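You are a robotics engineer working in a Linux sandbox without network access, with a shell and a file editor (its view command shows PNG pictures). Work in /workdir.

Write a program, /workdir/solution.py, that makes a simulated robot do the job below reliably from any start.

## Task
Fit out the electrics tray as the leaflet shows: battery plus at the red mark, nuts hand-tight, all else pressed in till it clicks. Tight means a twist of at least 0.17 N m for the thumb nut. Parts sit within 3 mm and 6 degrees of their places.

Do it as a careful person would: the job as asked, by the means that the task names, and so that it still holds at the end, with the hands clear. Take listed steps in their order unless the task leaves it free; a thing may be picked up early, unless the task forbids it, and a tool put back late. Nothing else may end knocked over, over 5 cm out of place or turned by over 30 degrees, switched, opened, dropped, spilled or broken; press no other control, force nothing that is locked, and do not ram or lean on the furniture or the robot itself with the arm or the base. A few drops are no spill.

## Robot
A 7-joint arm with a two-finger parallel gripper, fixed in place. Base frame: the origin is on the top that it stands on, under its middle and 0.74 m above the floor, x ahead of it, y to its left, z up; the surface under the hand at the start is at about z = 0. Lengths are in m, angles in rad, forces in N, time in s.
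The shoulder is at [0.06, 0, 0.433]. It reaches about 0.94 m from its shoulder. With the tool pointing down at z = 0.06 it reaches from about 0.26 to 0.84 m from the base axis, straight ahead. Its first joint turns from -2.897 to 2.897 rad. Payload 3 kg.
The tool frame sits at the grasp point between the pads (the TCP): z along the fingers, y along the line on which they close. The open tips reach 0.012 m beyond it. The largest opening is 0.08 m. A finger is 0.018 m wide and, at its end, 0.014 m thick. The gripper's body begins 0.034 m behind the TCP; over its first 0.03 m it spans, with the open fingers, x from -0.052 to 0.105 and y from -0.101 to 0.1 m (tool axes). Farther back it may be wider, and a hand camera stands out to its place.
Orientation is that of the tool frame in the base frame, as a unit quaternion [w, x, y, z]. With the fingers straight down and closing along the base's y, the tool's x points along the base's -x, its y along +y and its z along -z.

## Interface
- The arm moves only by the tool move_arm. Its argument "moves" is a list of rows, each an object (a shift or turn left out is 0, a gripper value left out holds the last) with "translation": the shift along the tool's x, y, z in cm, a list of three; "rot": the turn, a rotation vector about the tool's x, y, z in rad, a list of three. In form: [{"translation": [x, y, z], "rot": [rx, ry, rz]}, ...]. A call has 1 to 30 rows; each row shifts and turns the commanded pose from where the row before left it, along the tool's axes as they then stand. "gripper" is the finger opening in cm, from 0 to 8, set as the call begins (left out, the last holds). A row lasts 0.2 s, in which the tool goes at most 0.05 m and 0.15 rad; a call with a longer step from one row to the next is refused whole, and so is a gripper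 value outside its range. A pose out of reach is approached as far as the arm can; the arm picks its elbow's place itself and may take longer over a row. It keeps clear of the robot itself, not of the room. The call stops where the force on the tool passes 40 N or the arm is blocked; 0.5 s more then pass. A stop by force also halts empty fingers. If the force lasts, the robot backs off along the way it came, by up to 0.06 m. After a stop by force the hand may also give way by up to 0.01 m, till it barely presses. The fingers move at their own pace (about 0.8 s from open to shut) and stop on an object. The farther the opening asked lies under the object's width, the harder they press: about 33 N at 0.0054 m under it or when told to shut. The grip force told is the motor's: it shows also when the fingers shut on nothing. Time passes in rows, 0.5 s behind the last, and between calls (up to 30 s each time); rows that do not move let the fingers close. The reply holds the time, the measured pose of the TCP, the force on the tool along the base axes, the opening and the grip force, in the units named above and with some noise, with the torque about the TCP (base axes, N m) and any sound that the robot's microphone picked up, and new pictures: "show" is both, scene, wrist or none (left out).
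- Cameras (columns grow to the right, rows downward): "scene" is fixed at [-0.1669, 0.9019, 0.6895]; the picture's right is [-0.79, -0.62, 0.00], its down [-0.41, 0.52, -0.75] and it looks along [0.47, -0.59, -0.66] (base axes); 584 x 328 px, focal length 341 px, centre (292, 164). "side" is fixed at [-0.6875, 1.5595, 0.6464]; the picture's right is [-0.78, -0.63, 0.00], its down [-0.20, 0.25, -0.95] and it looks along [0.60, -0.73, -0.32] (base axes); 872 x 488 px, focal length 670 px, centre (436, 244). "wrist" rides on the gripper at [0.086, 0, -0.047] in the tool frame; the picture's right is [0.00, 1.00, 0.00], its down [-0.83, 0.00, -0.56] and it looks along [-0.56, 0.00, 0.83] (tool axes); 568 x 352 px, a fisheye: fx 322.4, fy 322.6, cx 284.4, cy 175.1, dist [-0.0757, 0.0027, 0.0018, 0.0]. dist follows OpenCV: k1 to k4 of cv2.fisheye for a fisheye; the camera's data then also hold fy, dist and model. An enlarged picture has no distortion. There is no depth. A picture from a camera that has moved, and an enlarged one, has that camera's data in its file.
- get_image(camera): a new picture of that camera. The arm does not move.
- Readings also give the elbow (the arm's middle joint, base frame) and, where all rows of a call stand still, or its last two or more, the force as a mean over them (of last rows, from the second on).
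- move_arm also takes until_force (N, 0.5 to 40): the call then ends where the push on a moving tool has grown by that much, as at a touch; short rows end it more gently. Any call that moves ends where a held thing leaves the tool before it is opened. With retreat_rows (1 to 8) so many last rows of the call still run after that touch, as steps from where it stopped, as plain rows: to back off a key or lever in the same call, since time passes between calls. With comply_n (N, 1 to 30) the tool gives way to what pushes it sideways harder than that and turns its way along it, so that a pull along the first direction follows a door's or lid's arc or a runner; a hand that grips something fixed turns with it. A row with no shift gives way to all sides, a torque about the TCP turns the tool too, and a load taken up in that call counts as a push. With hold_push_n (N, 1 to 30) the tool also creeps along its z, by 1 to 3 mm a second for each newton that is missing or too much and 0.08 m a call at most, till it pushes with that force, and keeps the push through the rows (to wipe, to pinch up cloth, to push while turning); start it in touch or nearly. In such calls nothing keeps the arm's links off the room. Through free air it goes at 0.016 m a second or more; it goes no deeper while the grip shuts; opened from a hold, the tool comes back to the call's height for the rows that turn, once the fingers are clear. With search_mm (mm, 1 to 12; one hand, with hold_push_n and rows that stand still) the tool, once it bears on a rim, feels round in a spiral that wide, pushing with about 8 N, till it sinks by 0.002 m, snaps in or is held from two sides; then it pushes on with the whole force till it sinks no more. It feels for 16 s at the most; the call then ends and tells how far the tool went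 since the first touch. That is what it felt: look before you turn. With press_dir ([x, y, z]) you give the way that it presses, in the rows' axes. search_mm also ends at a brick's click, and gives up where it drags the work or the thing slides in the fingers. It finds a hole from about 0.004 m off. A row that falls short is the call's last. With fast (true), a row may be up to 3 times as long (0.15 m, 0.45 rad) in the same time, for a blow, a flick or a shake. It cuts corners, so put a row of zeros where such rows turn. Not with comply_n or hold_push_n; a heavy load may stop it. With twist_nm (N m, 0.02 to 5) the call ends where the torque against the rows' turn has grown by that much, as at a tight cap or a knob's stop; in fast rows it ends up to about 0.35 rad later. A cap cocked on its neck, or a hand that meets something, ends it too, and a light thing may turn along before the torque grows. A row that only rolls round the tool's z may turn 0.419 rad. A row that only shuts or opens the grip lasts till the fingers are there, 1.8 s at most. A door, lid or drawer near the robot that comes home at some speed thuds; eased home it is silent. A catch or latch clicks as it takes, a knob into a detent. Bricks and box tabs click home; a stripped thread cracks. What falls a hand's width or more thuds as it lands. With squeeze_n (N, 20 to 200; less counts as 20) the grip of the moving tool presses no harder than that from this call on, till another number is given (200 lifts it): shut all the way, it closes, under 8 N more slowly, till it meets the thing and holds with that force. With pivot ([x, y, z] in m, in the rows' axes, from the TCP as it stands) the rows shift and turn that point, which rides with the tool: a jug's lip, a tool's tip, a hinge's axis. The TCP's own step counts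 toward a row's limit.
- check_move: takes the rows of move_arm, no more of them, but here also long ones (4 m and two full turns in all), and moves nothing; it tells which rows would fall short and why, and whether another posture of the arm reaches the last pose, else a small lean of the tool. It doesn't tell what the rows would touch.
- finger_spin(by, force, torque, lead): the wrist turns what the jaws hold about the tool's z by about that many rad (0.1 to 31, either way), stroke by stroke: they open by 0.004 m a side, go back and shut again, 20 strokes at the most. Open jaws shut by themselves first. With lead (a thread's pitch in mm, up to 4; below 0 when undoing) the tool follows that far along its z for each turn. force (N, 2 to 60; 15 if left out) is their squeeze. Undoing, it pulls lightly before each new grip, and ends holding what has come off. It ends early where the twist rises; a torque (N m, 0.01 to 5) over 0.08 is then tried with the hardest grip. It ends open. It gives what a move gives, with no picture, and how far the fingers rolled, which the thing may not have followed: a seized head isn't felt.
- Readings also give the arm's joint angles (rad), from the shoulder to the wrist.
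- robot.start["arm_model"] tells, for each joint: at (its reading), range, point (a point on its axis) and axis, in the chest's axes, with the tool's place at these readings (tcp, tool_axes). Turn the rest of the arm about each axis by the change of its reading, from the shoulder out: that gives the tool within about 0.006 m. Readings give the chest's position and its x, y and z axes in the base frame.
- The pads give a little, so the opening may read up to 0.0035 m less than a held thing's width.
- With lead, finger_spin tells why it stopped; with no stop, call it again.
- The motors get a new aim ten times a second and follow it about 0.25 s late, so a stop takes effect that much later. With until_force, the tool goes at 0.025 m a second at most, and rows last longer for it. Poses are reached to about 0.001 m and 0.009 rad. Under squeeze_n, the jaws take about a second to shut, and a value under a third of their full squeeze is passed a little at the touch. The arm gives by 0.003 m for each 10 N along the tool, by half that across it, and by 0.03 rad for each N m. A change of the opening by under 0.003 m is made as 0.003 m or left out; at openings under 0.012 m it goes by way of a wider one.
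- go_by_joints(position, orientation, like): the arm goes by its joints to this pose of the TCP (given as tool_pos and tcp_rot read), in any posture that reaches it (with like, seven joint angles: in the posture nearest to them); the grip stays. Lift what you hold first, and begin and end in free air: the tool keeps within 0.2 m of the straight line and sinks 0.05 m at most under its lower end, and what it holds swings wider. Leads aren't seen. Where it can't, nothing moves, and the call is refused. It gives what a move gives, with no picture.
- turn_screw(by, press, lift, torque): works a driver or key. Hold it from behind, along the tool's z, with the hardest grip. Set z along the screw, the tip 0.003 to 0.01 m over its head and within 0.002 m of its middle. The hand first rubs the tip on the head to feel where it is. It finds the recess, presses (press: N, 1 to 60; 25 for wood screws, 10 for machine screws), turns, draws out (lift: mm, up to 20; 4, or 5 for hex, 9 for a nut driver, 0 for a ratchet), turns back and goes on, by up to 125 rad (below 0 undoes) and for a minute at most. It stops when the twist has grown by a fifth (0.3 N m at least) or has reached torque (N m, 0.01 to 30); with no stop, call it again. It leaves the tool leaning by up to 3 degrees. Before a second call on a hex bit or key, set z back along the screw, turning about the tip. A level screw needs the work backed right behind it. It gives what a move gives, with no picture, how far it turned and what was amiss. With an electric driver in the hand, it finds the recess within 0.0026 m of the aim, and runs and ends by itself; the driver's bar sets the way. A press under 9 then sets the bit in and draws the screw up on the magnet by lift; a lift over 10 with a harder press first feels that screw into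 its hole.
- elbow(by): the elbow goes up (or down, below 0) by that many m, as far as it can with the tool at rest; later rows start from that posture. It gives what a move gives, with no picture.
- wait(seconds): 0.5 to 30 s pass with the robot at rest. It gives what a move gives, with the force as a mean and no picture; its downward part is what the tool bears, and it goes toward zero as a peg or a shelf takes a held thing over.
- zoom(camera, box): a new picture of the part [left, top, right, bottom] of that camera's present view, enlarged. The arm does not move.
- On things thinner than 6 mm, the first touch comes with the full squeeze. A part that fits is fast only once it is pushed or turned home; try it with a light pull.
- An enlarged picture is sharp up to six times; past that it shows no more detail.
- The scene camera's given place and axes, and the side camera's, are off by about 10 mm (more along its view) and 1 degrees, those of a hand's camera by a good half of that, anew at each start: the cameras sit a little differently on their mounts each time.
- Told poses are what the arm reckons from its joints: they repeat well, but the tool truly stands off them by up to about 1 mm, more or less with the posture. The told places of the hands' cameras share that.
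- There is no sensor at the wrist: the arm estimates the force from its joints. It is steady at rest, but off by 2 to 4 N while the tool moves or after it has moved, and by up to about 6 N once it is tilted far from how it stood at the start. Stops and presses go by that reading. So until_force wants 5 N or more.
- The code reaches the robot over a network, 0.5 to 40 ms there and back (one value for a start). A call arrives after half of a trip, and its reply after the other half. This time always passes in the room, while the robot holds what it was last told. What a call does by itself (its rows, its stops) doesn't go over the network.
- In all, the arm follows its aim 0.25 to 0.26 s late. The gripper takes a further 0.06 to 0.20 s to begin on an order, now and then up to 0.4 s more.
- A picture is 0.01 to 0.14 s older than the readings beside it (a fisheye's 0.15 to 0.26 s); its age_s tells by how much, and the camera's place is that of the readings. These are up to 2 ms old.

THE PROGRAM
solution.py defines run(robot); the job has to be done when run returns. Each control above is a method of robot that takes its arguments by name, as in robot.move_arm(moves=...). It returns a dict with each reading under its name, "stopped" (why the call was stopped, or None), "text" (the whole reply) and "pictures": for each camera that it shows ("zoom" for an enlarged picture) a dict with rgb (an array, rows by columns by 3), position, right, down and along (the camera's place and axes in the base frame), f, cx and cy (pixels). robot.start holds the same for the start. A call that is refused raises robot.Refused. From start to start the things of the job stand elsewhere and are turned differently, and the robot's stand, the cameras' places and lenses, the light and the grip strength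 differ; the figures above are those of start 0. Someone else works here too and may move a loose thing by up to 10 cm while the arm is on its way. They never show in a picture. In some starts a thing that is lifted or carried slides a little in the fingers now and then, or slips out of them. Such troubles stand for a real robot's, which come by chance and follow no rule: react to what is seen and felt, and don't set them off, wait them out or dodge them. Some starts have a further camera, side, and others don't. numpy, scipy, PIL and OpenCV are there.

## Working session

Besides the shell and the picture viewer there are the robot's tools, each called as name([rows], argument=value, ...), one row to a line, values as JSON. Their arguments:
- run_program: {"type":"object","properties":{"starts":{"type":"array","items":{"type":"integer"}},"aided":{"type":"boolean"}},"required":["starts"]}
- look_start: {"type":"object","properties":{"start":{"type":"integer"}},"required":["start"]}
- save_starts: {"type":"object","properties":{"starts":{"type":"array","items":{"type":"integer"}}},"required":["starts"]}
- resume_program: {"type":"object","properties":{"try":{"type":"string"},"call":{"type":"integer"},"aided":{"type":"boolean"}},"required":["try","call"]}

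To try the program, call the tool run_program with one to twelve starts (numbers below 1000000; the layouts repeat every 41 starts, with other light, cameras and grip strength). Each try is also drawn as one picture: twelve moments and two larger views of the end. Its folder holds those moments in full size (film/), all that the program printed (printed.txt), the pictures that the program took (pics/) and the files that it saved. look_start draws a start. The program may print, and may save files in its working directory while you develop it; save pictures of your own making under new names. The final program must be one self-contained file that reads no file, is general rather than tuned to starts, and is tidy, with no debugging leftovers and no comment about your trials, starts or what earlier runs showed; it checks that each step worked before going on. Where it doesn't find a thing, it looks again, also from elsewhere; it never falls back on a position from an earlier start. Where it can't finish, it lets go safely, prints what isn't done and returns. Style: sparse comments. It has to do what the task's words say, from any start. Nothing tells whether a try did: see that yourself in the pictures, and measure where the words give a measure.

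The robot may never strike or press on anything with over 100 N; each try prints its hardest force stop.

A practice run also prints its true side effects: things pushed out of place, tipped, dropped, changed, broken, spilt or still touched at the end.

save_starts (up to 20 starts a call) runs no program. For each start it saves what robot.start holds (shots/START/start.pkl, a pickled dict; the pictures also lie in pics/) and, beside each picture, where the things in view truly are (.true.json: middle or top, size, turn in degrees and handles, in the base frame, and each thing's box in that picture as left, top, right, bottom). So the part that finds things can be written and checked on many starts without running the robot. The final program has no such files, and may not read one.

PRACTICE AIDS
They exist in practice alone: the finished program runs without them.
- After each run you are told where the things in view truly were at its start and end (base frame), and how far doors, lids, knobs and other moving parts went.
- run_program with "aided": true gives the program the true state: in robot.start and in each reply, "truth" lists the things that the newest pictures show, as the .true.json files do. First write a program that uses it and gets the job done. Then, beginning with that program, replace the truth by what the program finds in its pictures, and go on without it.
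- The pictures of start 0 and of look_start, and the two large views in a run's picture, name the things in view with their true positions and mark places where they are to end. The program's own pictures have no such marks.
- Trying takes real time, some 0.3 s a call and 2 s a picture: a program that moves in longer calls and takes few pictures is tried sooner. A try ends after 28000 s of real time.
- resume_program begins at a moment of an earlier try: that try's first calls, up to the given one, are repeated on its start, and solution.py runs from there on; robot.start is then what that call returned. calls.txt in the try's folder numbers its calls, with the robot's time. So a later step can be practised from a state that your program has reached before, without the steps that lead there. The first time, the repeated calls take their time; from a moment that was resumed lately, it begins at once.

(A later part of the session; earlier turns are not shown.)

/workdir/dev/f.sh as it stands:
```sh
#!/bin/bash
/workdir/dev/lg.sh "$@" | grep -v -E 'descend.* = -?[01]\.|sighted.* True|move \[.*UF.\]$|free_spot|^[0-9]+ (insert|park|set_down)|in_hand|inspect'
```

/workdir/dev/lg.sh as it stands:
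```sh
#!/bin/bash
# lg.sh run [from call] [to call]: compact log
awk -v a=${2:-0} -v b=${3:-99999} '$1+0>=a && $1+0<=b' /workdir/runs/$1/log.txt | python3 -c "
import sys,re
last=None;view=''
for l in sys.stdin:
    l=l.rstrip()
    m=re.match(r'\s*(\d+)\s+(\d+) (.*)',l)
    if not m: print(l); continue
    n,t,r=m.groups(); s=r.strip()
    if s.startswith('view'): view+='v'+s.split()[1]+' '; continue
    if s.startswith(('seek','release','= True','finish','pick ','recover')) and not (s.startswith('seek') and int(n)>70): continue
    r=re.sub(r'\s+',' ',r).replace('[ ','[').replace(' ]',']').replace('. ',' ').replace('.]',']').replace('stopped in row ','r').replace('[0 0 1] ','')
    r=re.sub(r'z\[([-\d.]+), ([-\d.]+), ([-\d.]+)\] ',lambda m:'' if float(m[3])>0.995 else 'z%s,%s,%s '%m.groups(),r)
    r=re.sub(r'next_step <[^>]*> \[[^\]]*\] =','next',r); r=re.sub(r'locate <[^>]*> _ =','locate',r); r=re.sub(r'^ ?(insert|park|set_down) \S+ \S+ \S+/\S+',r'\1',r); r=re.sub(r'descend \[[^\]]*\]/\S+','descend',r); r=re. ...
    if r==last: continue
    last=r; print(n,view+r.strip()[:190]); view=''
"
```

```bash
cd /workdir; cat dev/g.sh; cat dev/clicks.py | head -40; for s in 140 141 142 143 144 146 147 148 150; do echo == $s; grep -n '^ *[0-9]* *[0-9]*  *!\|WIDE\|wide result' runs/049_start$s/log.txt | cut -c1-130; done
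```

```text
#!/bin/bash
/workdir/dev/f.sh "$@" | grep -v -E 'refused|play _|hunt <|Trouble the arm was stopped|ending <|next_step <' | sed -E 's/v[0-9]+ //g; s/ \([0-9]+s cpu\)//; s/ tilt [0-9]+\/[0-9]+//; s/ F \[[^]]*\] w0.0 \[.*left the tool.*/ DROP/' | cut -c1-130
import re,sys,glob,collections
st=collections.defaultdict(list)
for f in sum([sorted(glob.glob('/workdir/runs/%s*/log.txt'%a)) for a in sys.argv[1:]],[]):
    snap=False
    for l in open(f):
        if re.search(r'\d +(insert|press) ',l): snap=False
        if 'snap' in l or 'click' in l: snap=True
        m=re.search(r'drive .*\[(\D.*|\d+ A fuse) (-?\d+)\] = (-?[\d.]+)',l)
        if m:
            k='fuse' if 'A fuse' in m[1] else m[1]; st[k].append((snap,float(m[3]),f.split('/')[-2][-9:],l.split()[0]))
for k,v in st.items():
    c=[x[1] for x in v if x[0]]
    print(k,'clicked',len(c),(min(c),max(c)) if c else '', 'no:',[(x[1],x[2].split('t')[-1],x[3]) if x[1]<2 and k not in('battery','bar','thumb nut') else round(x[1],1) for x in v if not x[0]])
== 140
19:  58   59 WIDE TEST
22: 171  219 wide result [-106.4  -77.2   23.6]
== 141
78: 152  220 !pick Trouble the fingers met something beside the 20 A fuse
222: 393  548  !refused go_by_joints it found no way there; nothing moved [1.12, 0.09, 0.04, 2.68, 2.3, 0.29, -2.64] [0.95, 0.57, 
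266: 468  651  !refused go_by_joints it found no way there; nothing moved [1.5, 0.43, 0.02, 2.55, -2.08, 0.7, -0.2] [1.24, 0.67, -
375: 651  916  !refused go_by_joints it found no way there; nothing moved [0.92, 0.64, -0.51, 2.85, 2.05, 0.37, -0.25] [0.93, -0.4
413: 716 1015  !refused go_by_joints it found no way there; nothing moved [1.72, 0.76, -0.03, 2.17, -1.28, 0.94, -0.26] [1.44, 0.6
517: 891 1270  !refused go_by_joints it found no way there; nothing moved [-0.45, 0.43, 0.81, 2.87, -1.69, 0.3, -0.88] [-0.53, 0.2
524: 905 1289  !refused go_by_joints it found no way there; nothing moved [-0.07, 0.44, 0.08, 2.5, 1.84, 0.68, 0.25] [0.4, 0.64, 0
== 142
86: 165  238 !insert Trouble the arm was stopped on its way
98: 189  265 !pick Trouble the 20 A fuse slipped from the fingers
175: 319  447 !insert Trouble the arm was stopped on its way
221: 405  561  !refused go_by_joints it found no way there; nothing moved [0.3, 0.24, -0.05, 2.66, 2.37, 0.42, -2.84] [0.01, 0.42,
262: 466  645  !refused go_by_joints it found no way there; nothing moved [0.79, 0.86, -0.07, 1.93, -1.0, 1.07, -0.39] [0.32, 0.41
== 143
97: 171  243  !refused go_by_joints it found no way there; nothing moved [-0.72, 0.7, 0.55, 2.7, -2.03, 0.39, 1.08] [-0.79, 0.16, 
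98: 172  246  !refused go_by_joints it found no way there; nothing moved [-0.74, 0.4, 0.61, 2.84, -1.71, 0.22, 0.85] [-0.79, 0.16,
180: 308  429  !refused go_by_joints it found no way there; nothing moved [1.12, 0.09, 0.03, 2.68, 2.28, 0.3, -2.63] [0.95, 0.57, 
332: 566  818 !push Trouble the fingers met something beside the fuse cover
== 144
140: 247  349  !refused go_by_joints it found no way there; nothing moved [-0.72, 0.35, -0.04, 2.62, -1.09, 0.38, -3.62] [1.2, 0.4
164: 282  406  !refused go_by_joints it found no way there; nothing moved [1.02, 0.3, 0.06, 2.35, 0.66, 0.93, 0.56] [-0.8, 0.35, 0
194: 332  471 !park Trouble the arm was stopped on its way
472: 756 1069 !pick Trouble the fingers met something beside the 15 A fuse
484: 771 1090 !pick Trouble the fingers met something beside the 15 A fuse
496: 788 1114 !pick Trouble the fingers met something beside the 15 A fuse
508: 805 1137 !pick Trouble the fingers met something beside the 15 A fuse
564: 897 1250 !pick Trouble the 15 A fuse slipped from the fingers
621: 983 1360 !park Trouble the arm was stopped on its way
664:1054 1448  !refused go_by_joints it found no way there; nothing moved [-0.38, 0.06, -0.25, 2.95, -1.9, 0.33, -3.46] [1.06, 0.0
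665:1055 1450  !refused go_by_joints it found no way there; nothing moved [0.33, 0.17, -0.13, 2.82, -1.1, 0.39, -3.42] [1.06, -0.2
721:1148 1569 !insert Trouble the arm was stopped on its way
895:1420 1945  !refused go_by_joints it found no way there; nothing moved [-0.29, -0.45, 0.0, 2.4, 0.0, 1.1, 0.73] [-1.54, 0.2, 0.
896:1421 1947  !refused go_by_joints it found no way there; nothing moved [-0.87, -0.12, 0.39, 2.69, -0.61, 0.65, 0.64] [-1.54, 0.
897:1422 1948  !refused go_by_joints it found no way there; nothing moved [-1.19, 0.04, 0.63, 2.83, -0.89, 0.43, 0.58] [-1.54, 0.2
898:1423 1949  !refused go_by_joints it found no way there; nothing moved [-1.16, -0.06, 0.64, 2.87, -0.69, 0.42, 0.42] [-1.54, 0.
899:1424 1950  !refused go_by_joints it found no way there; nothing moved [-1.09, -0.2, 0.7, 3.01, -0.22, 0.34, -0.05] [-1.54, 0.2
900:1425 1952  !refused go_by_joints it found no way there; nothing moved [-1.3, -0.45, -0.01, 2.4, -0.7, 0.28, 0.24] [-1.54, 0.2,
901:1426 1954  !refused go_by_joints it found no way there; nothing moved [-1.38, -0.12, 0.4, 2.68, -0.97, 0.25, 0.4] [-1.54, 0.2,
902:1427 1955  !refused go_by_joints it found no way there; nothing moved [-1.26, 0.04, 0.45, 2.83, -1.06, 0.22, 0.45] [-1.54, 0.2
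903:1428 1956  !refused go_by_joints it found no way there; nothing moved [-1.32, 0.11, 0.6, 2.91, -1.12, 0.2, 0.49] [-1.54, 0.2, 
904:1429 1958  !refused go_by_joints it found no way there; nothing moved [-1.3, -0.45, -0.02, 2.4, -1.12, 0.21, 0.48] [-1.54, 0.2
905:1430 1959  !refused go_by_joints it found no way there; nothing moved [-1.52, -0.45, -0.02, 2.4, -1.21, 0.2, 0.55] [-1.54, 0.2
906:1431 1961  !refused go_by_joints it found no way there; nothing moved [-1.47, -0.12, 0.38, 2.68, -1.21, 0.21, 0.56] [-1.54, 0.
907:1432 1963  !refused go_by_joints it found no way there; nothing moved [-1.22, -0.35, 0.21, 2.72, -0.64, 0.36, 0.04] [-1.54, 0.
908:1433 1964  !refused go_by_joints it found no way there; nothing moved [-1.12, -0.33, 0.39, 2.91, -0.39, 0.41, -0.14] [-1.54, 0
909:1434 1965  !refused go_by_joints it found no way there; nothing moved [-1.26, -0.06, 0.58, 2.94, -0.8, 0.31, 0.21] [-1.54, 0.2
910:1435 1967  !refused go_by_joints it found no way there; nothing moved [-1.22, -0.09, 0.75, 2.91, -0.3, 0.36, -0.13] [-1.54, 0.
911:1436 1968  !refused go_by_joints it found no way there; nothing moved [-1.29, 0.05, 0.74, 2.94, -0.72, 0.28, 0.18] [-1.54, 0.2
912:1436 1968  !refused go_by_joints it found no way there; nothing moved [-1.29, 0.05, 0.74, 2.94, -0.72, 0.28, 0.18] [-1.42, 0.1
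913:1437 1970  !refused go_by_joints it found no way there; nothing moved [-1.51, -0.0, 0.21, 2.1, -0.71, 0.28, 0.18] [-1.54, 0.2,
914:1438 1972  !refused go_by_joints it found no way there; nothing moved [-1.44, 0.1, 0.48, 2.54, -0.95, 0.24, 0.35] [-1.54, 0.2,
915:1439 1973  !refused go_by_joints it found no way there; nothing moved [-1.33, 0.05, 0.56, 2.81, -0.78, 0.19, 0.22] [-1.54, 0.2
916:1440 1975  !refused go_by_joints it found no way there; nothing moved [-1.48, 0.0, 0.16, 2.1, -0.76, 0.19, 0.2] [-1.54, 0.2, 0
917:1441 1977  !refused go_by_joints it found no way there; nothing moved [-1.55, 0.0, 0.04, 2.1, -0.99, 0.19, 0.37] [-1.54, 0.2, 
918:1442 1979  !refused go_by_joints it found no way there; nothing moved [-1.53, -0.45, -0.01, 2.4, -0.99, 0.2, 0.37] [-1.54, 0.2
919:1443 1981  !refused go_by_joints it found no way there; nothing moved [-1.48, 0.0, -0.05, 2.1, 0.0, 1.1, 0.38] [-1.54, 0.2, 0.
== 146
27:  75  110  !refused go_by_joints it found no way there; nothing moved [-0.39, -0.03, 0.11, 2.99, 1.82, 0.91, 0.22] [0.89, 0.53,
163: 302  426 !set_down Trouble the arm was stopped on its way
386: 709  978 !insert Trouble the arm was stopped on its way
451: 857 1177 !set_down Trouble the arm was stopped on its way
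477: 932 1270 !insert Trouble the arm was stopped on its way
535:1031 1403 !insert Trouble the arm was stopped on its way
== 147
34:  79  120  !refused go_by_joints it found no way there; nothing moved [-1.22, 0.82, 0.43, 2.84, -0.85, -0.02, -1.98] [-1.6, 0.6
48: 105  158 !park Trouble the arm was stopped on its way
65: 135  191 !set_down Trouble the 30 A fuse slipped from the fingers
330: 740 1032 !park Trouble the arm was stopped on its way
407: 875 1213 !insert Trouble the arm was stopped on its way
418: 898 1236 !pick Trouble the fingers missed the 5 A fuse
462: 977 1354  !drive Trouble the 5 A fuse slipped from the fingers
463: 977 1354 !insert Trouble the 5 A fuse slipped from the fingers
478:1000 1384 !set_down Trouble the arm was stopped on its way
594:1198 1657 !pick Trouble the relay slipped from the fingers
== 148
45:  98  137  !refused go_by_joints it found no way there; nothing moved [-0.57, 0.87, -0.01, 1.85, -0.14, 1.2, -0.09] [-0.74, 0.1
63: 128  184  !refused go_by_joints it found no way there; nothing moved [-1.01, 0.09, 0.33, 2.94, -2.13, 0.22, 1.43] [0.51, 0.29,
64: 129  186  !refused go_by_joints it found no way there; nothing moved [-0.97, -0.12, 0.31, 3.0, -1.37, 0.13, 0.68] [0.51, 0.29,
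140: 255  358 !pick Trouble the fingers missed the 10 A fuse
188: 331  464  !refused go_by_joints it found no way there; nothing moved [-0.48, 0.08, -0.16, 2.93, -1.94, 0.36, -3.43] [1.03, -0
189: 332  466  !refused go_by_joints it found no way there; nothing moved [0.24, 0.09, -0.06, 2.94, -0.92, 0.29, -3.62] [1.04, -0.
== 150
44:  95  135 !pick Trouble the fingers met something beside the 20 A fuse
59: 113  160 !pick Trouble the fingers met something beside the 20 A fuse
```

```bash
cd /workdir; cat dev/f.sh; dev/g.sh 049_start144 320 910 | cut -c1-125
```

```text
#!/bin/bash
/workdir/dev/lg.sh "$@" | grep -v -E 'descend.* = -?[01]\.|sighted.* True|move \[.*UF.\]$|free_spot|^[0-9]+ (insert|park|set_down)|in_hand|inspect'
330 = False
332 go_b [107.7 30.9 264.2] DROP
342 seek 20 A fuse ([107.8 29 27.7] z-0.2,-0.98,0.0 0.90 R) 0s
342 next (4.6 20 A fuse P=[106.1 20.5 40.2]/y78,t-20 Slot-98^5 w19 )
358 = False
375 locate ([-241.4 -87.9 11.6] z-0.0,1.0,0.0 0.67 R) ERR[0.6 0.1 -0.4]
378 locate ([-241.5 -87.8 11.5] z0.0,1.0,0.0 0.65 R) ERR[0.5 0.2 -0.5]
378 next (4.1 20 A fuse P=[-241.5 -79.1 24.1]/y-90,t-20 Slot-98^5 w19 )
392 = False
409 locate ([-239.6 -87 11.4] z0.02,1.0,0.0 0.63 R) ERR[-0.6 -0 -0.6]
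412 locate ([-239.4 -86.7 11.8] z0.02,1.0,0.0 0.63 R) ERR[-0.4 0.3 -0.2]
412 next (4.1 20 A fuse P=[-239.2 -78 24.4]/y-91,t-20 Slot-98^5 w19 )
426 = False
442 locate ([-241.5 -86.9 11.4] z-0.01,1.0,0.0 0.64 R) ERR[-0.5 0.1 -0.6]
445 locate ([-241.5 -86.6 11.8] z-0.0,1.0,0.0 0.64 R) ERR[-0.5 0.4 -0.2]
445 next (4.1 20 A fuse P=[-241.5 -77.9 24.3]/y-89,t-20 Slot-98^5 w19 )
459 = False
476 locate ([-240.8 -86.8 11.4] z0.01,1.0,0.0 0.64 R) ERR[0.2 0.2 -0.6]
479 locate ([-240.9 -86.6 11.9] z0.01,1.0,0.0 0.63 R) ERR[0.1 0.4 -0.1]
479 next (4.1 20 A fuse P=[-240.8 -77.9 24.4]/y-90,t-20 Slot-98^5 w19 )
496 = False
513 locate ([-239.8 -87.5 11.3] z-0.0,1.0,0.0 0.63 R) ERR[0.2 0.5 -0.7]
516 locate ([-239.8 -87.2 11.8] z0.01,1.0,0.0 0.62 R) ERR[0.2 0.8 -0.2]
516 next (4.1 20 A fuse P=[-239.8 -78.5 24.4]/y-90,t-20 Slot-98^5 w19 )
530 = False
548 locate ([-241.3 -86.7 11.5] z-0.0,1.0,0.0 0.66 R) ERR[-0.3 0.3 -0.5]
551 locate ([-241.2 -86.5 11.9] z0.0,1.0,0.0 0.66 R) ERR[-0.2 0.5 -0.1]
551 next (4.1 20 A fuse P=[-241.2 -77.8 24.4]/y-90,t-20 Slot-98^5 w19 )
565 = False
582 locate ([-240.1 -86.4 11.5] z0.0,1.0,0.0 0.66 R) ERR[-0.1 -0.4 -0.5]
585 locate ([-240.2 -86.2 11.8] z0.01,1.0,0.0 0.64 R) ERR[-0.2 -0.2 -0.2]
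585 next (4.1 20 A fuse P=[-240.1 -77.5 24.3]/y-90,t-20 Slot-98^5 w19 )
599 = False
617 locate ([-241.1 -86.9 11.5] z-0.0,1.0,0.0 0.66 R) ERR[-0.1 0.1 -0.5]
620 locate ([-241.1 -86.6 11.8] z0.0,1.0,0.0 0.65 R) ERR[-0.1 0.4 -0.2]
620 next (4.1 20 A fuse P=[-241 -77.9 24.4]/y-90,t-20 Slot-98^5 w19 )
637 = False
655 locate ([-240 -87.2 11.6] z-0.0,1.0,0.0 0.67 R) ERR[-0 -0.2 -0.4]
658 locate ([-240.1 -87.1 11.7] z-0.0,1.0,0.0 0.65 R) ERR[-0.1 -0.1 -0.3]
658 next (4.1 20 A fuse P=[-240.1 -78.4 24.3]/y-89,t-20 Slot-98^5 w19 )
687 locate ([-97.5 -47.9 33.7] z0.43,-0.0,0.9 0.76 R) ERR[0.5 0.1 -0.3]
687 next (5.3 20 A fuse P=[-100.8 -47.9 50.7]/y-180,t10 Seat-28^0 w19 )
711 drive = -1.10
716 ###### [10 A fuse -48] rss 300
716 next (3.1 10 A fuse P=[189.8 -10 35.2]/y-180,t-10 Seat-48^0 w19 )
741 drive = -0.96
746 ###### [15 A fuse -68] rss 300
746 next (1.4 15 A fuse P=[340.7 -9.8 35.9]/y-179,t0 Seat-68^0 w19 )
755 descend 5.21 = 8.35
756 !pick Trouble the fingers met something beside the 15 A fuse
762 locate ([334.5 -10.1 18.6] 0.87 R) ERR[-0.5 -0.1 0.6]
762 next (1.2 15 A fuse P=[342.9 -10.1 34.7]/y0,t5 Seat-68^0 w19 )
770 descend 7.27 = 10.80
771 !pick Trouble the fingers met something beside the 15 A fuse
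777 locate ([335 -10 18.6] 0.88 R) ERR[0 -0 0.6]
777 next (2.1 15 A fuse P=[329.3 -10 36.7]/y0,t5 Seat-68^0 w19 )
787 descend 5.21 = 8.38
788 !pick Trouble the fingers met something beside the 15 A fuse
794 locate ([335.1 -10.1 18.7] 0.87 R) ERR[0.1 -0.1 0.7]
794 next (2.3 15 A fuse P=[329.4 -10.1 36.7]/y-179,t-5 Seat-68^0 w19 )
804 descend 5.21 = 7.89
805 !pick Trouble the fingers met something beside the 15 A fuse
811 locate ([334.5 -10.2 18.5] 0.88 R) ERR[-0.5 -0.2 0.5]
811 next (4.1 15 A fuse P=[336.1 -10.1 35.4]/y-89,t5 Seat-68^0 w5 )
831 drive = 14.58
839 drive = 14.52
847 drive = 14.28
855 drive = 14.77
863 drive = 14.29
871 drive = 14.16
881 drive = 3.64
886 next (1.1 15 A fuse P=[-73.9 -51.9 51.8]/y1,t0 Seat-68^0 w19 )
897 move [-73.9 -51.3 70.1] DROP
897 !pick Trouble the 15 A fuse slipped from the fingers
907 seek 15 A fuse ([-67.8 -50.2 37.3] z-0.02,-0.23,0.97 0.82 free) 0s
```

```bash
cd /workdir; awk '$1>=342 && $1<=392' runs/049_start144/log.txt | cut -c1-170; awk '$1>=746 && $1<=756' runs/049_start144/log.txt | cut -c1-170;  awk '$1>=811 && $1<=848' runs/049_start144/log.txt | cut -c1-170; sed -n 2,19p runs/049_start144/log.txt | cut -c1-100
```

```text
 342  482  view 50 (568, 1036) drift [ 0.  -0.2 -0.2] tool [191.2  89.1 220.3]/y-140,t-17
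 342  482  seek 20 A fuse Find([107.8  29.   27.7] z[-0.2, -0.98, 0.0] 0.90 R)  0s
 342  482 next_step <20 A fuse [107.8  29.   27.7]> [20 A fuse -28] = Plan(4.6 20 A fuse P=[106.1  20.5  40.2]/y78,t-20 Slot-98^5 w19 ) 
 342  482 pick Plan(4.6 20 A fuse P=[106.1  20.5  40.2]/y78,t-20 Slot-98^5 w19 )
 347  491  view 51 (568, 568) drift [-0.5  0.1  0.3] tool [105.4  21.4  81.5]/y78,t-20
 347  491  sighted 20 A fuse True Find([107.8  28.8  27.7] z[-0.2, -0.98, 0.0] 0.75 R) ERR[-0.2 -0.2 -0.3] tilt 89/90  moved 0.2
 350  496  descend [106.   20.3  40.2]/y78,t-20 [0. 0. 1.] 5.30 = 0.16 
 353  500 = True 
 353  500 park [-99.4 -48.   29.8]/y-180,t168 [20 A fuse -98]
 358  509  view 52 (568, 568) drift [-0.1 -0.  -0.3] tool [-107.9  -48.4   66. ]/y-180,t58
 358  509  in_hand 1.56 shift [ 1.9  0.2 -3.5] turn [-0.3  0.1 -0.3] w17.6 ERR[-0.1  0.3  4.7] tilt 11/11
 358  509 = False 
 358  509 ending <20 A fuse None> 19.10 [20 A fuse -28] = Plan(14.3   floor  ) 
 358  509 set_down [12.2  0.1  0.5]/y0,t110 [20 A fuse -28]
 358  509  free_spot <20 A fuse None> [12.2  0.1  0.5]/y0,t110 19.10 [-107.9  -48.4   66. ] [20 A fuse -28] = [-239.9  -92.2    9.5]/y-89,t110 
 362  515  view 53 (568, 568) drift [0. 0. 0.] tool [-240.4  -81.7   44.4]/y-90,t0
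 362  515  in_hand 1.37 shift [ 1.1 -0.2  0.6] turn [-0.1  0.5  0. ] w17.6 ERR[1.7 4.9 3.5] tilt 69/70
 365  518  . move [-240.1  -82.9   27.3] F [-0.5  2.6 -0.3] w17.6 ['stopped in row 3: UF']
 366  520  . move [-240.3  -82.7   26.6] F [-0.6  3.5 -0.5] w17.6 ['stopped in row 4: UF']
 367  520  release [-240.1  -92.2    9.5]/y-89,t110 False
 369  523 inspect <20 A fuse [-240.2  -83.3   12.8]>
 372  525  view 54 (568, 568) drift [ 0.  -0.1  0.1] tool [-241.9  -89.7  108. ]/y-90,t-5
 375  530  view 55 (568, 568) drift [-0.   0.3 -0. ] tool [-247.3  -73.4  108.2]/y-210,t-5
 375  530  locate <20 A fuse [-240.2  -83.3   12.8]> _ = Find([-241.4  -87.9   11.6] z[-0.0, 1.0, 0.0] 0.67 R) ERR[ 0.6  0.1 -0.4] tilt 89/90 
 378  538  view 56 (568, 568) drift [ 0.1  0.6 -0.1] tool [-231.2  -76.8  107.9]/y28,t-5
 378  538  locate <20 A fuse [-240.2  -83.3   12.8]> _ = Find([-241.5  -87.8   11.5] z[0.0, 1.0, 0.0] 0.65 R) ERR[ 0.5  0.2 -0.5] tilt 89/90 
 378  538 next_step <20 A fuse [-241.5  -87.8   11.5]> [20 A fuse -28] = Plan(4.1 20 A fuse P=[-241.5  -79.1   24.1]/y-90,t-20 Slot-98^5 w19 ) 
 378  538 pick Plan(4.1 20 A fuse P=[-241.5  -79.1   24.1]/y-90,t-20 Slot-98^5 w19 )
 382  544  view 57 (568, 568) drift [-0.  -0.1  0.2] tool [-241.6  -80.    65.2]/y-89,t-19
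 382  544  sighted 20 A fuse True Find([-241.8  -88.3   11.5] z[-0.01, 1.0, 0.0] 0.74 R) ERR[ 0.2 -0.3 -0.5] tilt 89/90  moved 0.7
 385  549  descend [-241.9  -79.6   24.1]/y-89,t-20 [0. 0. 1.] 5.30 = -0.07 
 388  553 = True 
 388  553 park [-99.4 -48.   29.8]/y-180,t168 [20 A fuse -98]
 392  559  view 58 (568, 568) drift [-0.1 -0.2 -0.2] tool [-108.3  -48.1   67. ]/y-180,t58
 392  559  in_hand 1.38 shift [ 3.   1.3 -4.5] turn [-0.1 -2.9 -0.2] w17.6 ERR[-0.2 -0.4  5. ] tilt 14/12
 392  559 = False 
 392  559 ending <20 A fuse None> 19.05 [20 A fuse -28] = Plan(15.8   floor  ) 
 392  559 set_down [12.4  0.   0.5]/y0,t107 [20 A fuse -28]
 392  559  free_spot <20 A fuse None> [12.4  0.   0.5]/y0,t107 19.05 [-108.3  -48.1   67. ] [20 A fuse -28] = [-240.   -92.4    9.5]/y-89,t107 
 746 1055  view 114 (568, 568) drift [0.  0.2 0. ] tool [-55.9 -48.   87.2]/y0,t-10
 746 1055  sighted  True Find([-48.6 -48.1  34.5] z[-0.0, -0.0, 1.0] 0.98 R) ERR[-0.6 -0.1  0.5] tilt 0/2  moved 1.0
 746 1055 = True 
 746 1055 finish <10 A fuse [-48.6 -48.1  34.5]> [10 A fuse -48]
 746 1055 ###### [15 A fuse -68] rss 300
 746 1055 next_step <15 A fuse [335.   -9.8  18.6]> [15 A fuse -68] = Plan(1.4 15 A fuse P=[340.7  -9.8  35.9]/y-179,t0 Seat-68^0 w19 ) 
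 746 1055 pick Plan(1.4 15 A fuse P=[340.7  -9.8  35.9]/y-179,t0 Seat-68^0 w19 )
 751 1062  view 115 (568, 568) drift [-0.2 -0.3  0. ] tool [340.8 -10.6  76.5]/y-179,t0
 751 1062  sighted 15 A fuse True Find([335.3 -10.   18.6] z[-0.0, -0.0, 1.0] 0.77 R) ERR[ 0.3 -0.   0.6] tilt 0/0  moved 0.4
 754 1066   . move [341.4 -10.1  44.3] F [-0.2  2.1 -0.1] w30.9 ['stopped in row 4: UF']
 755 1068   . move [341.4  -9.9  44.2] F [0.  1.8 1.1] w30.9 ['stopped in row 3: UF']
 755 1068  descend [341.  -10.   35.9]/y-179,t0 [0. 0. 1.] 5.21 = 8.35 
 756 1069 !pick Trouble the fingers met something beside the 15 A fuse
 756 1069 recover 
 756 1069 inspect <15 A fuse [335.3 -10.   18.6]>
 811 1149  view 126 (568, 568) drift [-0.3 -0.   0.4] tool [348.3  10.1 115.3]/y60,t2
 811 1149  locate <15 A fuse [335.3 -10.   18.7]> _ = Find([334.5 -10.2  18.5] z[0.09, 0.0, 1.0] 0.88 R) ERR[-0.5 -0.2  0.5] tilt 5/0 
 811 1149 next_step <15 A fuse [334.5 -10.2  18.5]> [15 A fuse -68] = Plan(4.1 15 A fuse P=[336.1 -10.1  35.4]/y-89,t5 Seat-68^0 w5 ) 
 811 1149 pick Plan(4.1 15 A fuse P=[336.1 -10.1  35.4]/y-89,t5 Seat-68^0 w5 )
 815 1159  view 127 (568, 568) drift [0.2 0.4 0.6] tool [336.8  -9.9  76.2]/y-89,t-5
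 815 1159  sighted 15 A fuse True Find([334.8 -10.2  18.5] z[0.09, -0.0, 1.0] 0.71 R) ERR[-0.2 -0.2  0.5] tilt 5/0  moved 0.6
 818 1164  descend [336.4 -10.3  35.4]/y-91,t5 [0. 0. 1.] 7.91 = 0.15 
 821 1168 = True 
 821 1168 insert [-68. -48.  25.]/y-180,t180 [15 A fuse -68]
 827 1180  view 128 (568, 568) drift [-0.1 -0.3 -0.3] tool [-67.8 -48.7  72.8]/y89,t0
 827 1180  in_hand 1.20 shift [ 6.1  0.4 -3.9] turn [-0.4  2.7  0.3] w3.8 ERR[ 0.7 -5.   4.7] tilt 2/0
 830 1184   . move [-68.2 -42.2  62.5] F [-0.2  2.1  1.2] w3.8 ['stopped in row 4: UF']
 831 1185   . move [-68.1 -42.3  62.5] F [-0.7  2.8  0. ] w3.8 ['stopped in row 3: UF']
 831 1185  drive [-67.7 -42.2  47.9]/y-269,t-2 [15 A fuse -68] = 14.58 
 835 1188  view 129 (568, 568) drift [-0.2  0.  -0. ] tool [-67.2 -41.7  70.5]/y-269,t-2
 835 1188  in_hand 1.41 shift [ 0.2 -0.4  0.3] turn [0.6 0.8 0.1] w3.8 ERR[ 0.9 -5.7  3.8] tilt 1/3
 839 1191   . move [-67.8 -42.4  62.8] F [-1.2  1.2  0.5] w3.8 ['stopped in row 1: UF']
 839 1191  drive [-68.  -42.2  48.3]/y-269,t-3 [15 A fuse -68] = 14.52 
 843 1194  view 130 (568, 568) drift [-0.2 -0.2 -0.2] tool [-67.9 -42.2  69.6]/y-269,t-3
 843 1194  in_hand 1.32 shift [-0.3  0.3 -0.2] turn [ 0.4 -0.7  0.1] w3.8 ERR[ 0.8 -5.6  4.1] tilt 0/4
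 847 1197   . move [-67.1 -43.9  62.2] F [-0.4  3.3  0.7] w3.8 ['stopped in row 1: UF']
 847 1197  drive [-67.6 -43.7  48. ]/y-269,t-2 [15 A fuse -68] = 14.28 
  58   58 seek fuse cover Find([255.3 -71.3  20.4] z[-0.0, -0.06, 1.0] 0.84 free)  1s
  58   58 seek ignition unit Find([-97.6 180.8  26.7] z[-0.0, 0.0, 1.0] 0.85 R)  1s
  58   58 seek flasher Find([320.1  49.9  30.3] z[0.0, -0.0, 1.0] 0.83 R)  0s
  58   58 seek regulator Find([399.5 120.5  20.8] z[0.99, -0.15, -0.0] 0.71 R)  6s
  58   58 seek relay Find([148.7 182.   12. ] z[-0.11, -0.99, -0.0] 0.84 R)  1s
  58   58 seek relay Find([261.4   6.9  27.3] z[-0.0, 0.0, 1.0] 0.72 R)  2s
  58   58 seek bar Find([-265.    40.    21.8] z[0.0, -0.0, 1.0] 0.90 R)  1s
  58   58 seek thumb nut Find([-225.5  -15.    16.7] z[0.0, 0.0, 1.0] 0.79 R)  2s
  58   58 seek thumb nut Find([-291.3  -32.8   17.1] z[0.0, -0.0, 1.0] 0.88 R)  1s
  58   58 seek red cap Find([-285.5 -186.     8.5] z[0.0, 0.0, 1.0] 0.90 R)  0s
  58   58 seek black cap Find([-333.1    9.1   16.7] z[-0.0, -0.0, 1.0] 0.80 R)  0s
  58   58 seek 30 A fuse Find([245.6 134.3  11.5] z[0.74, 0.67, -0.0] 0.82 R)  1s
  58   58 seek 15 A fuse Find([335.1 -10.1  18.9] z[0.0, 0.0, 1.0] 0.82 R)  1s
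  58   58 seek 10 A fuse Find([233.9  97.7  11.7] z[0.15, -0.99, -0.0] 0.90 R)  1s
  58   58 seek 10 A fuse Find([180.3 -10.   18.5] z[-0.0, -0.0, 1.0] 0.78 R)  1s
  58   58 seek 20 A fuse Find([364.3  21.4   9.7] z[0.67, 0.63, -0.39] 0.69 free)  1s
  58   58 seek 5 A fuse Find([273.5  84.3  11.7] z[0.59, -0.81, -0.0] 0.89 R)  1s
  58   58 ###### [30 A fuse -8] rss 300
```

```bash
cd /workdir/dev; export OMP_NUM_THREADS=1 OPENBLAS_NUM_THREADS=1; OV=1 SZ=500 COLS=3 python3 sv.py 049_start144 115 116 117 52:22 58:22 128:22; grep -n "cover" ../runs/049_start144/log.txt | cut -c1-170 | head
```

```text
2:  58   58 seek fuse cover Find([255.3 -71.3  20.4] z[-0.0, -0.06, 1.0] 0.84 free)  1s
195: 332  471 recover 
473: 756 1069 recover 
485: 771 1090 recover 
497: 788 1114 recover 
509: 805 1137 recover 
565: 897 1250 recover 
622: 983 1360 recover 
722:1148 1569 recover 
802:1269 1732 ###### [fuse cover -58] rss 300
```

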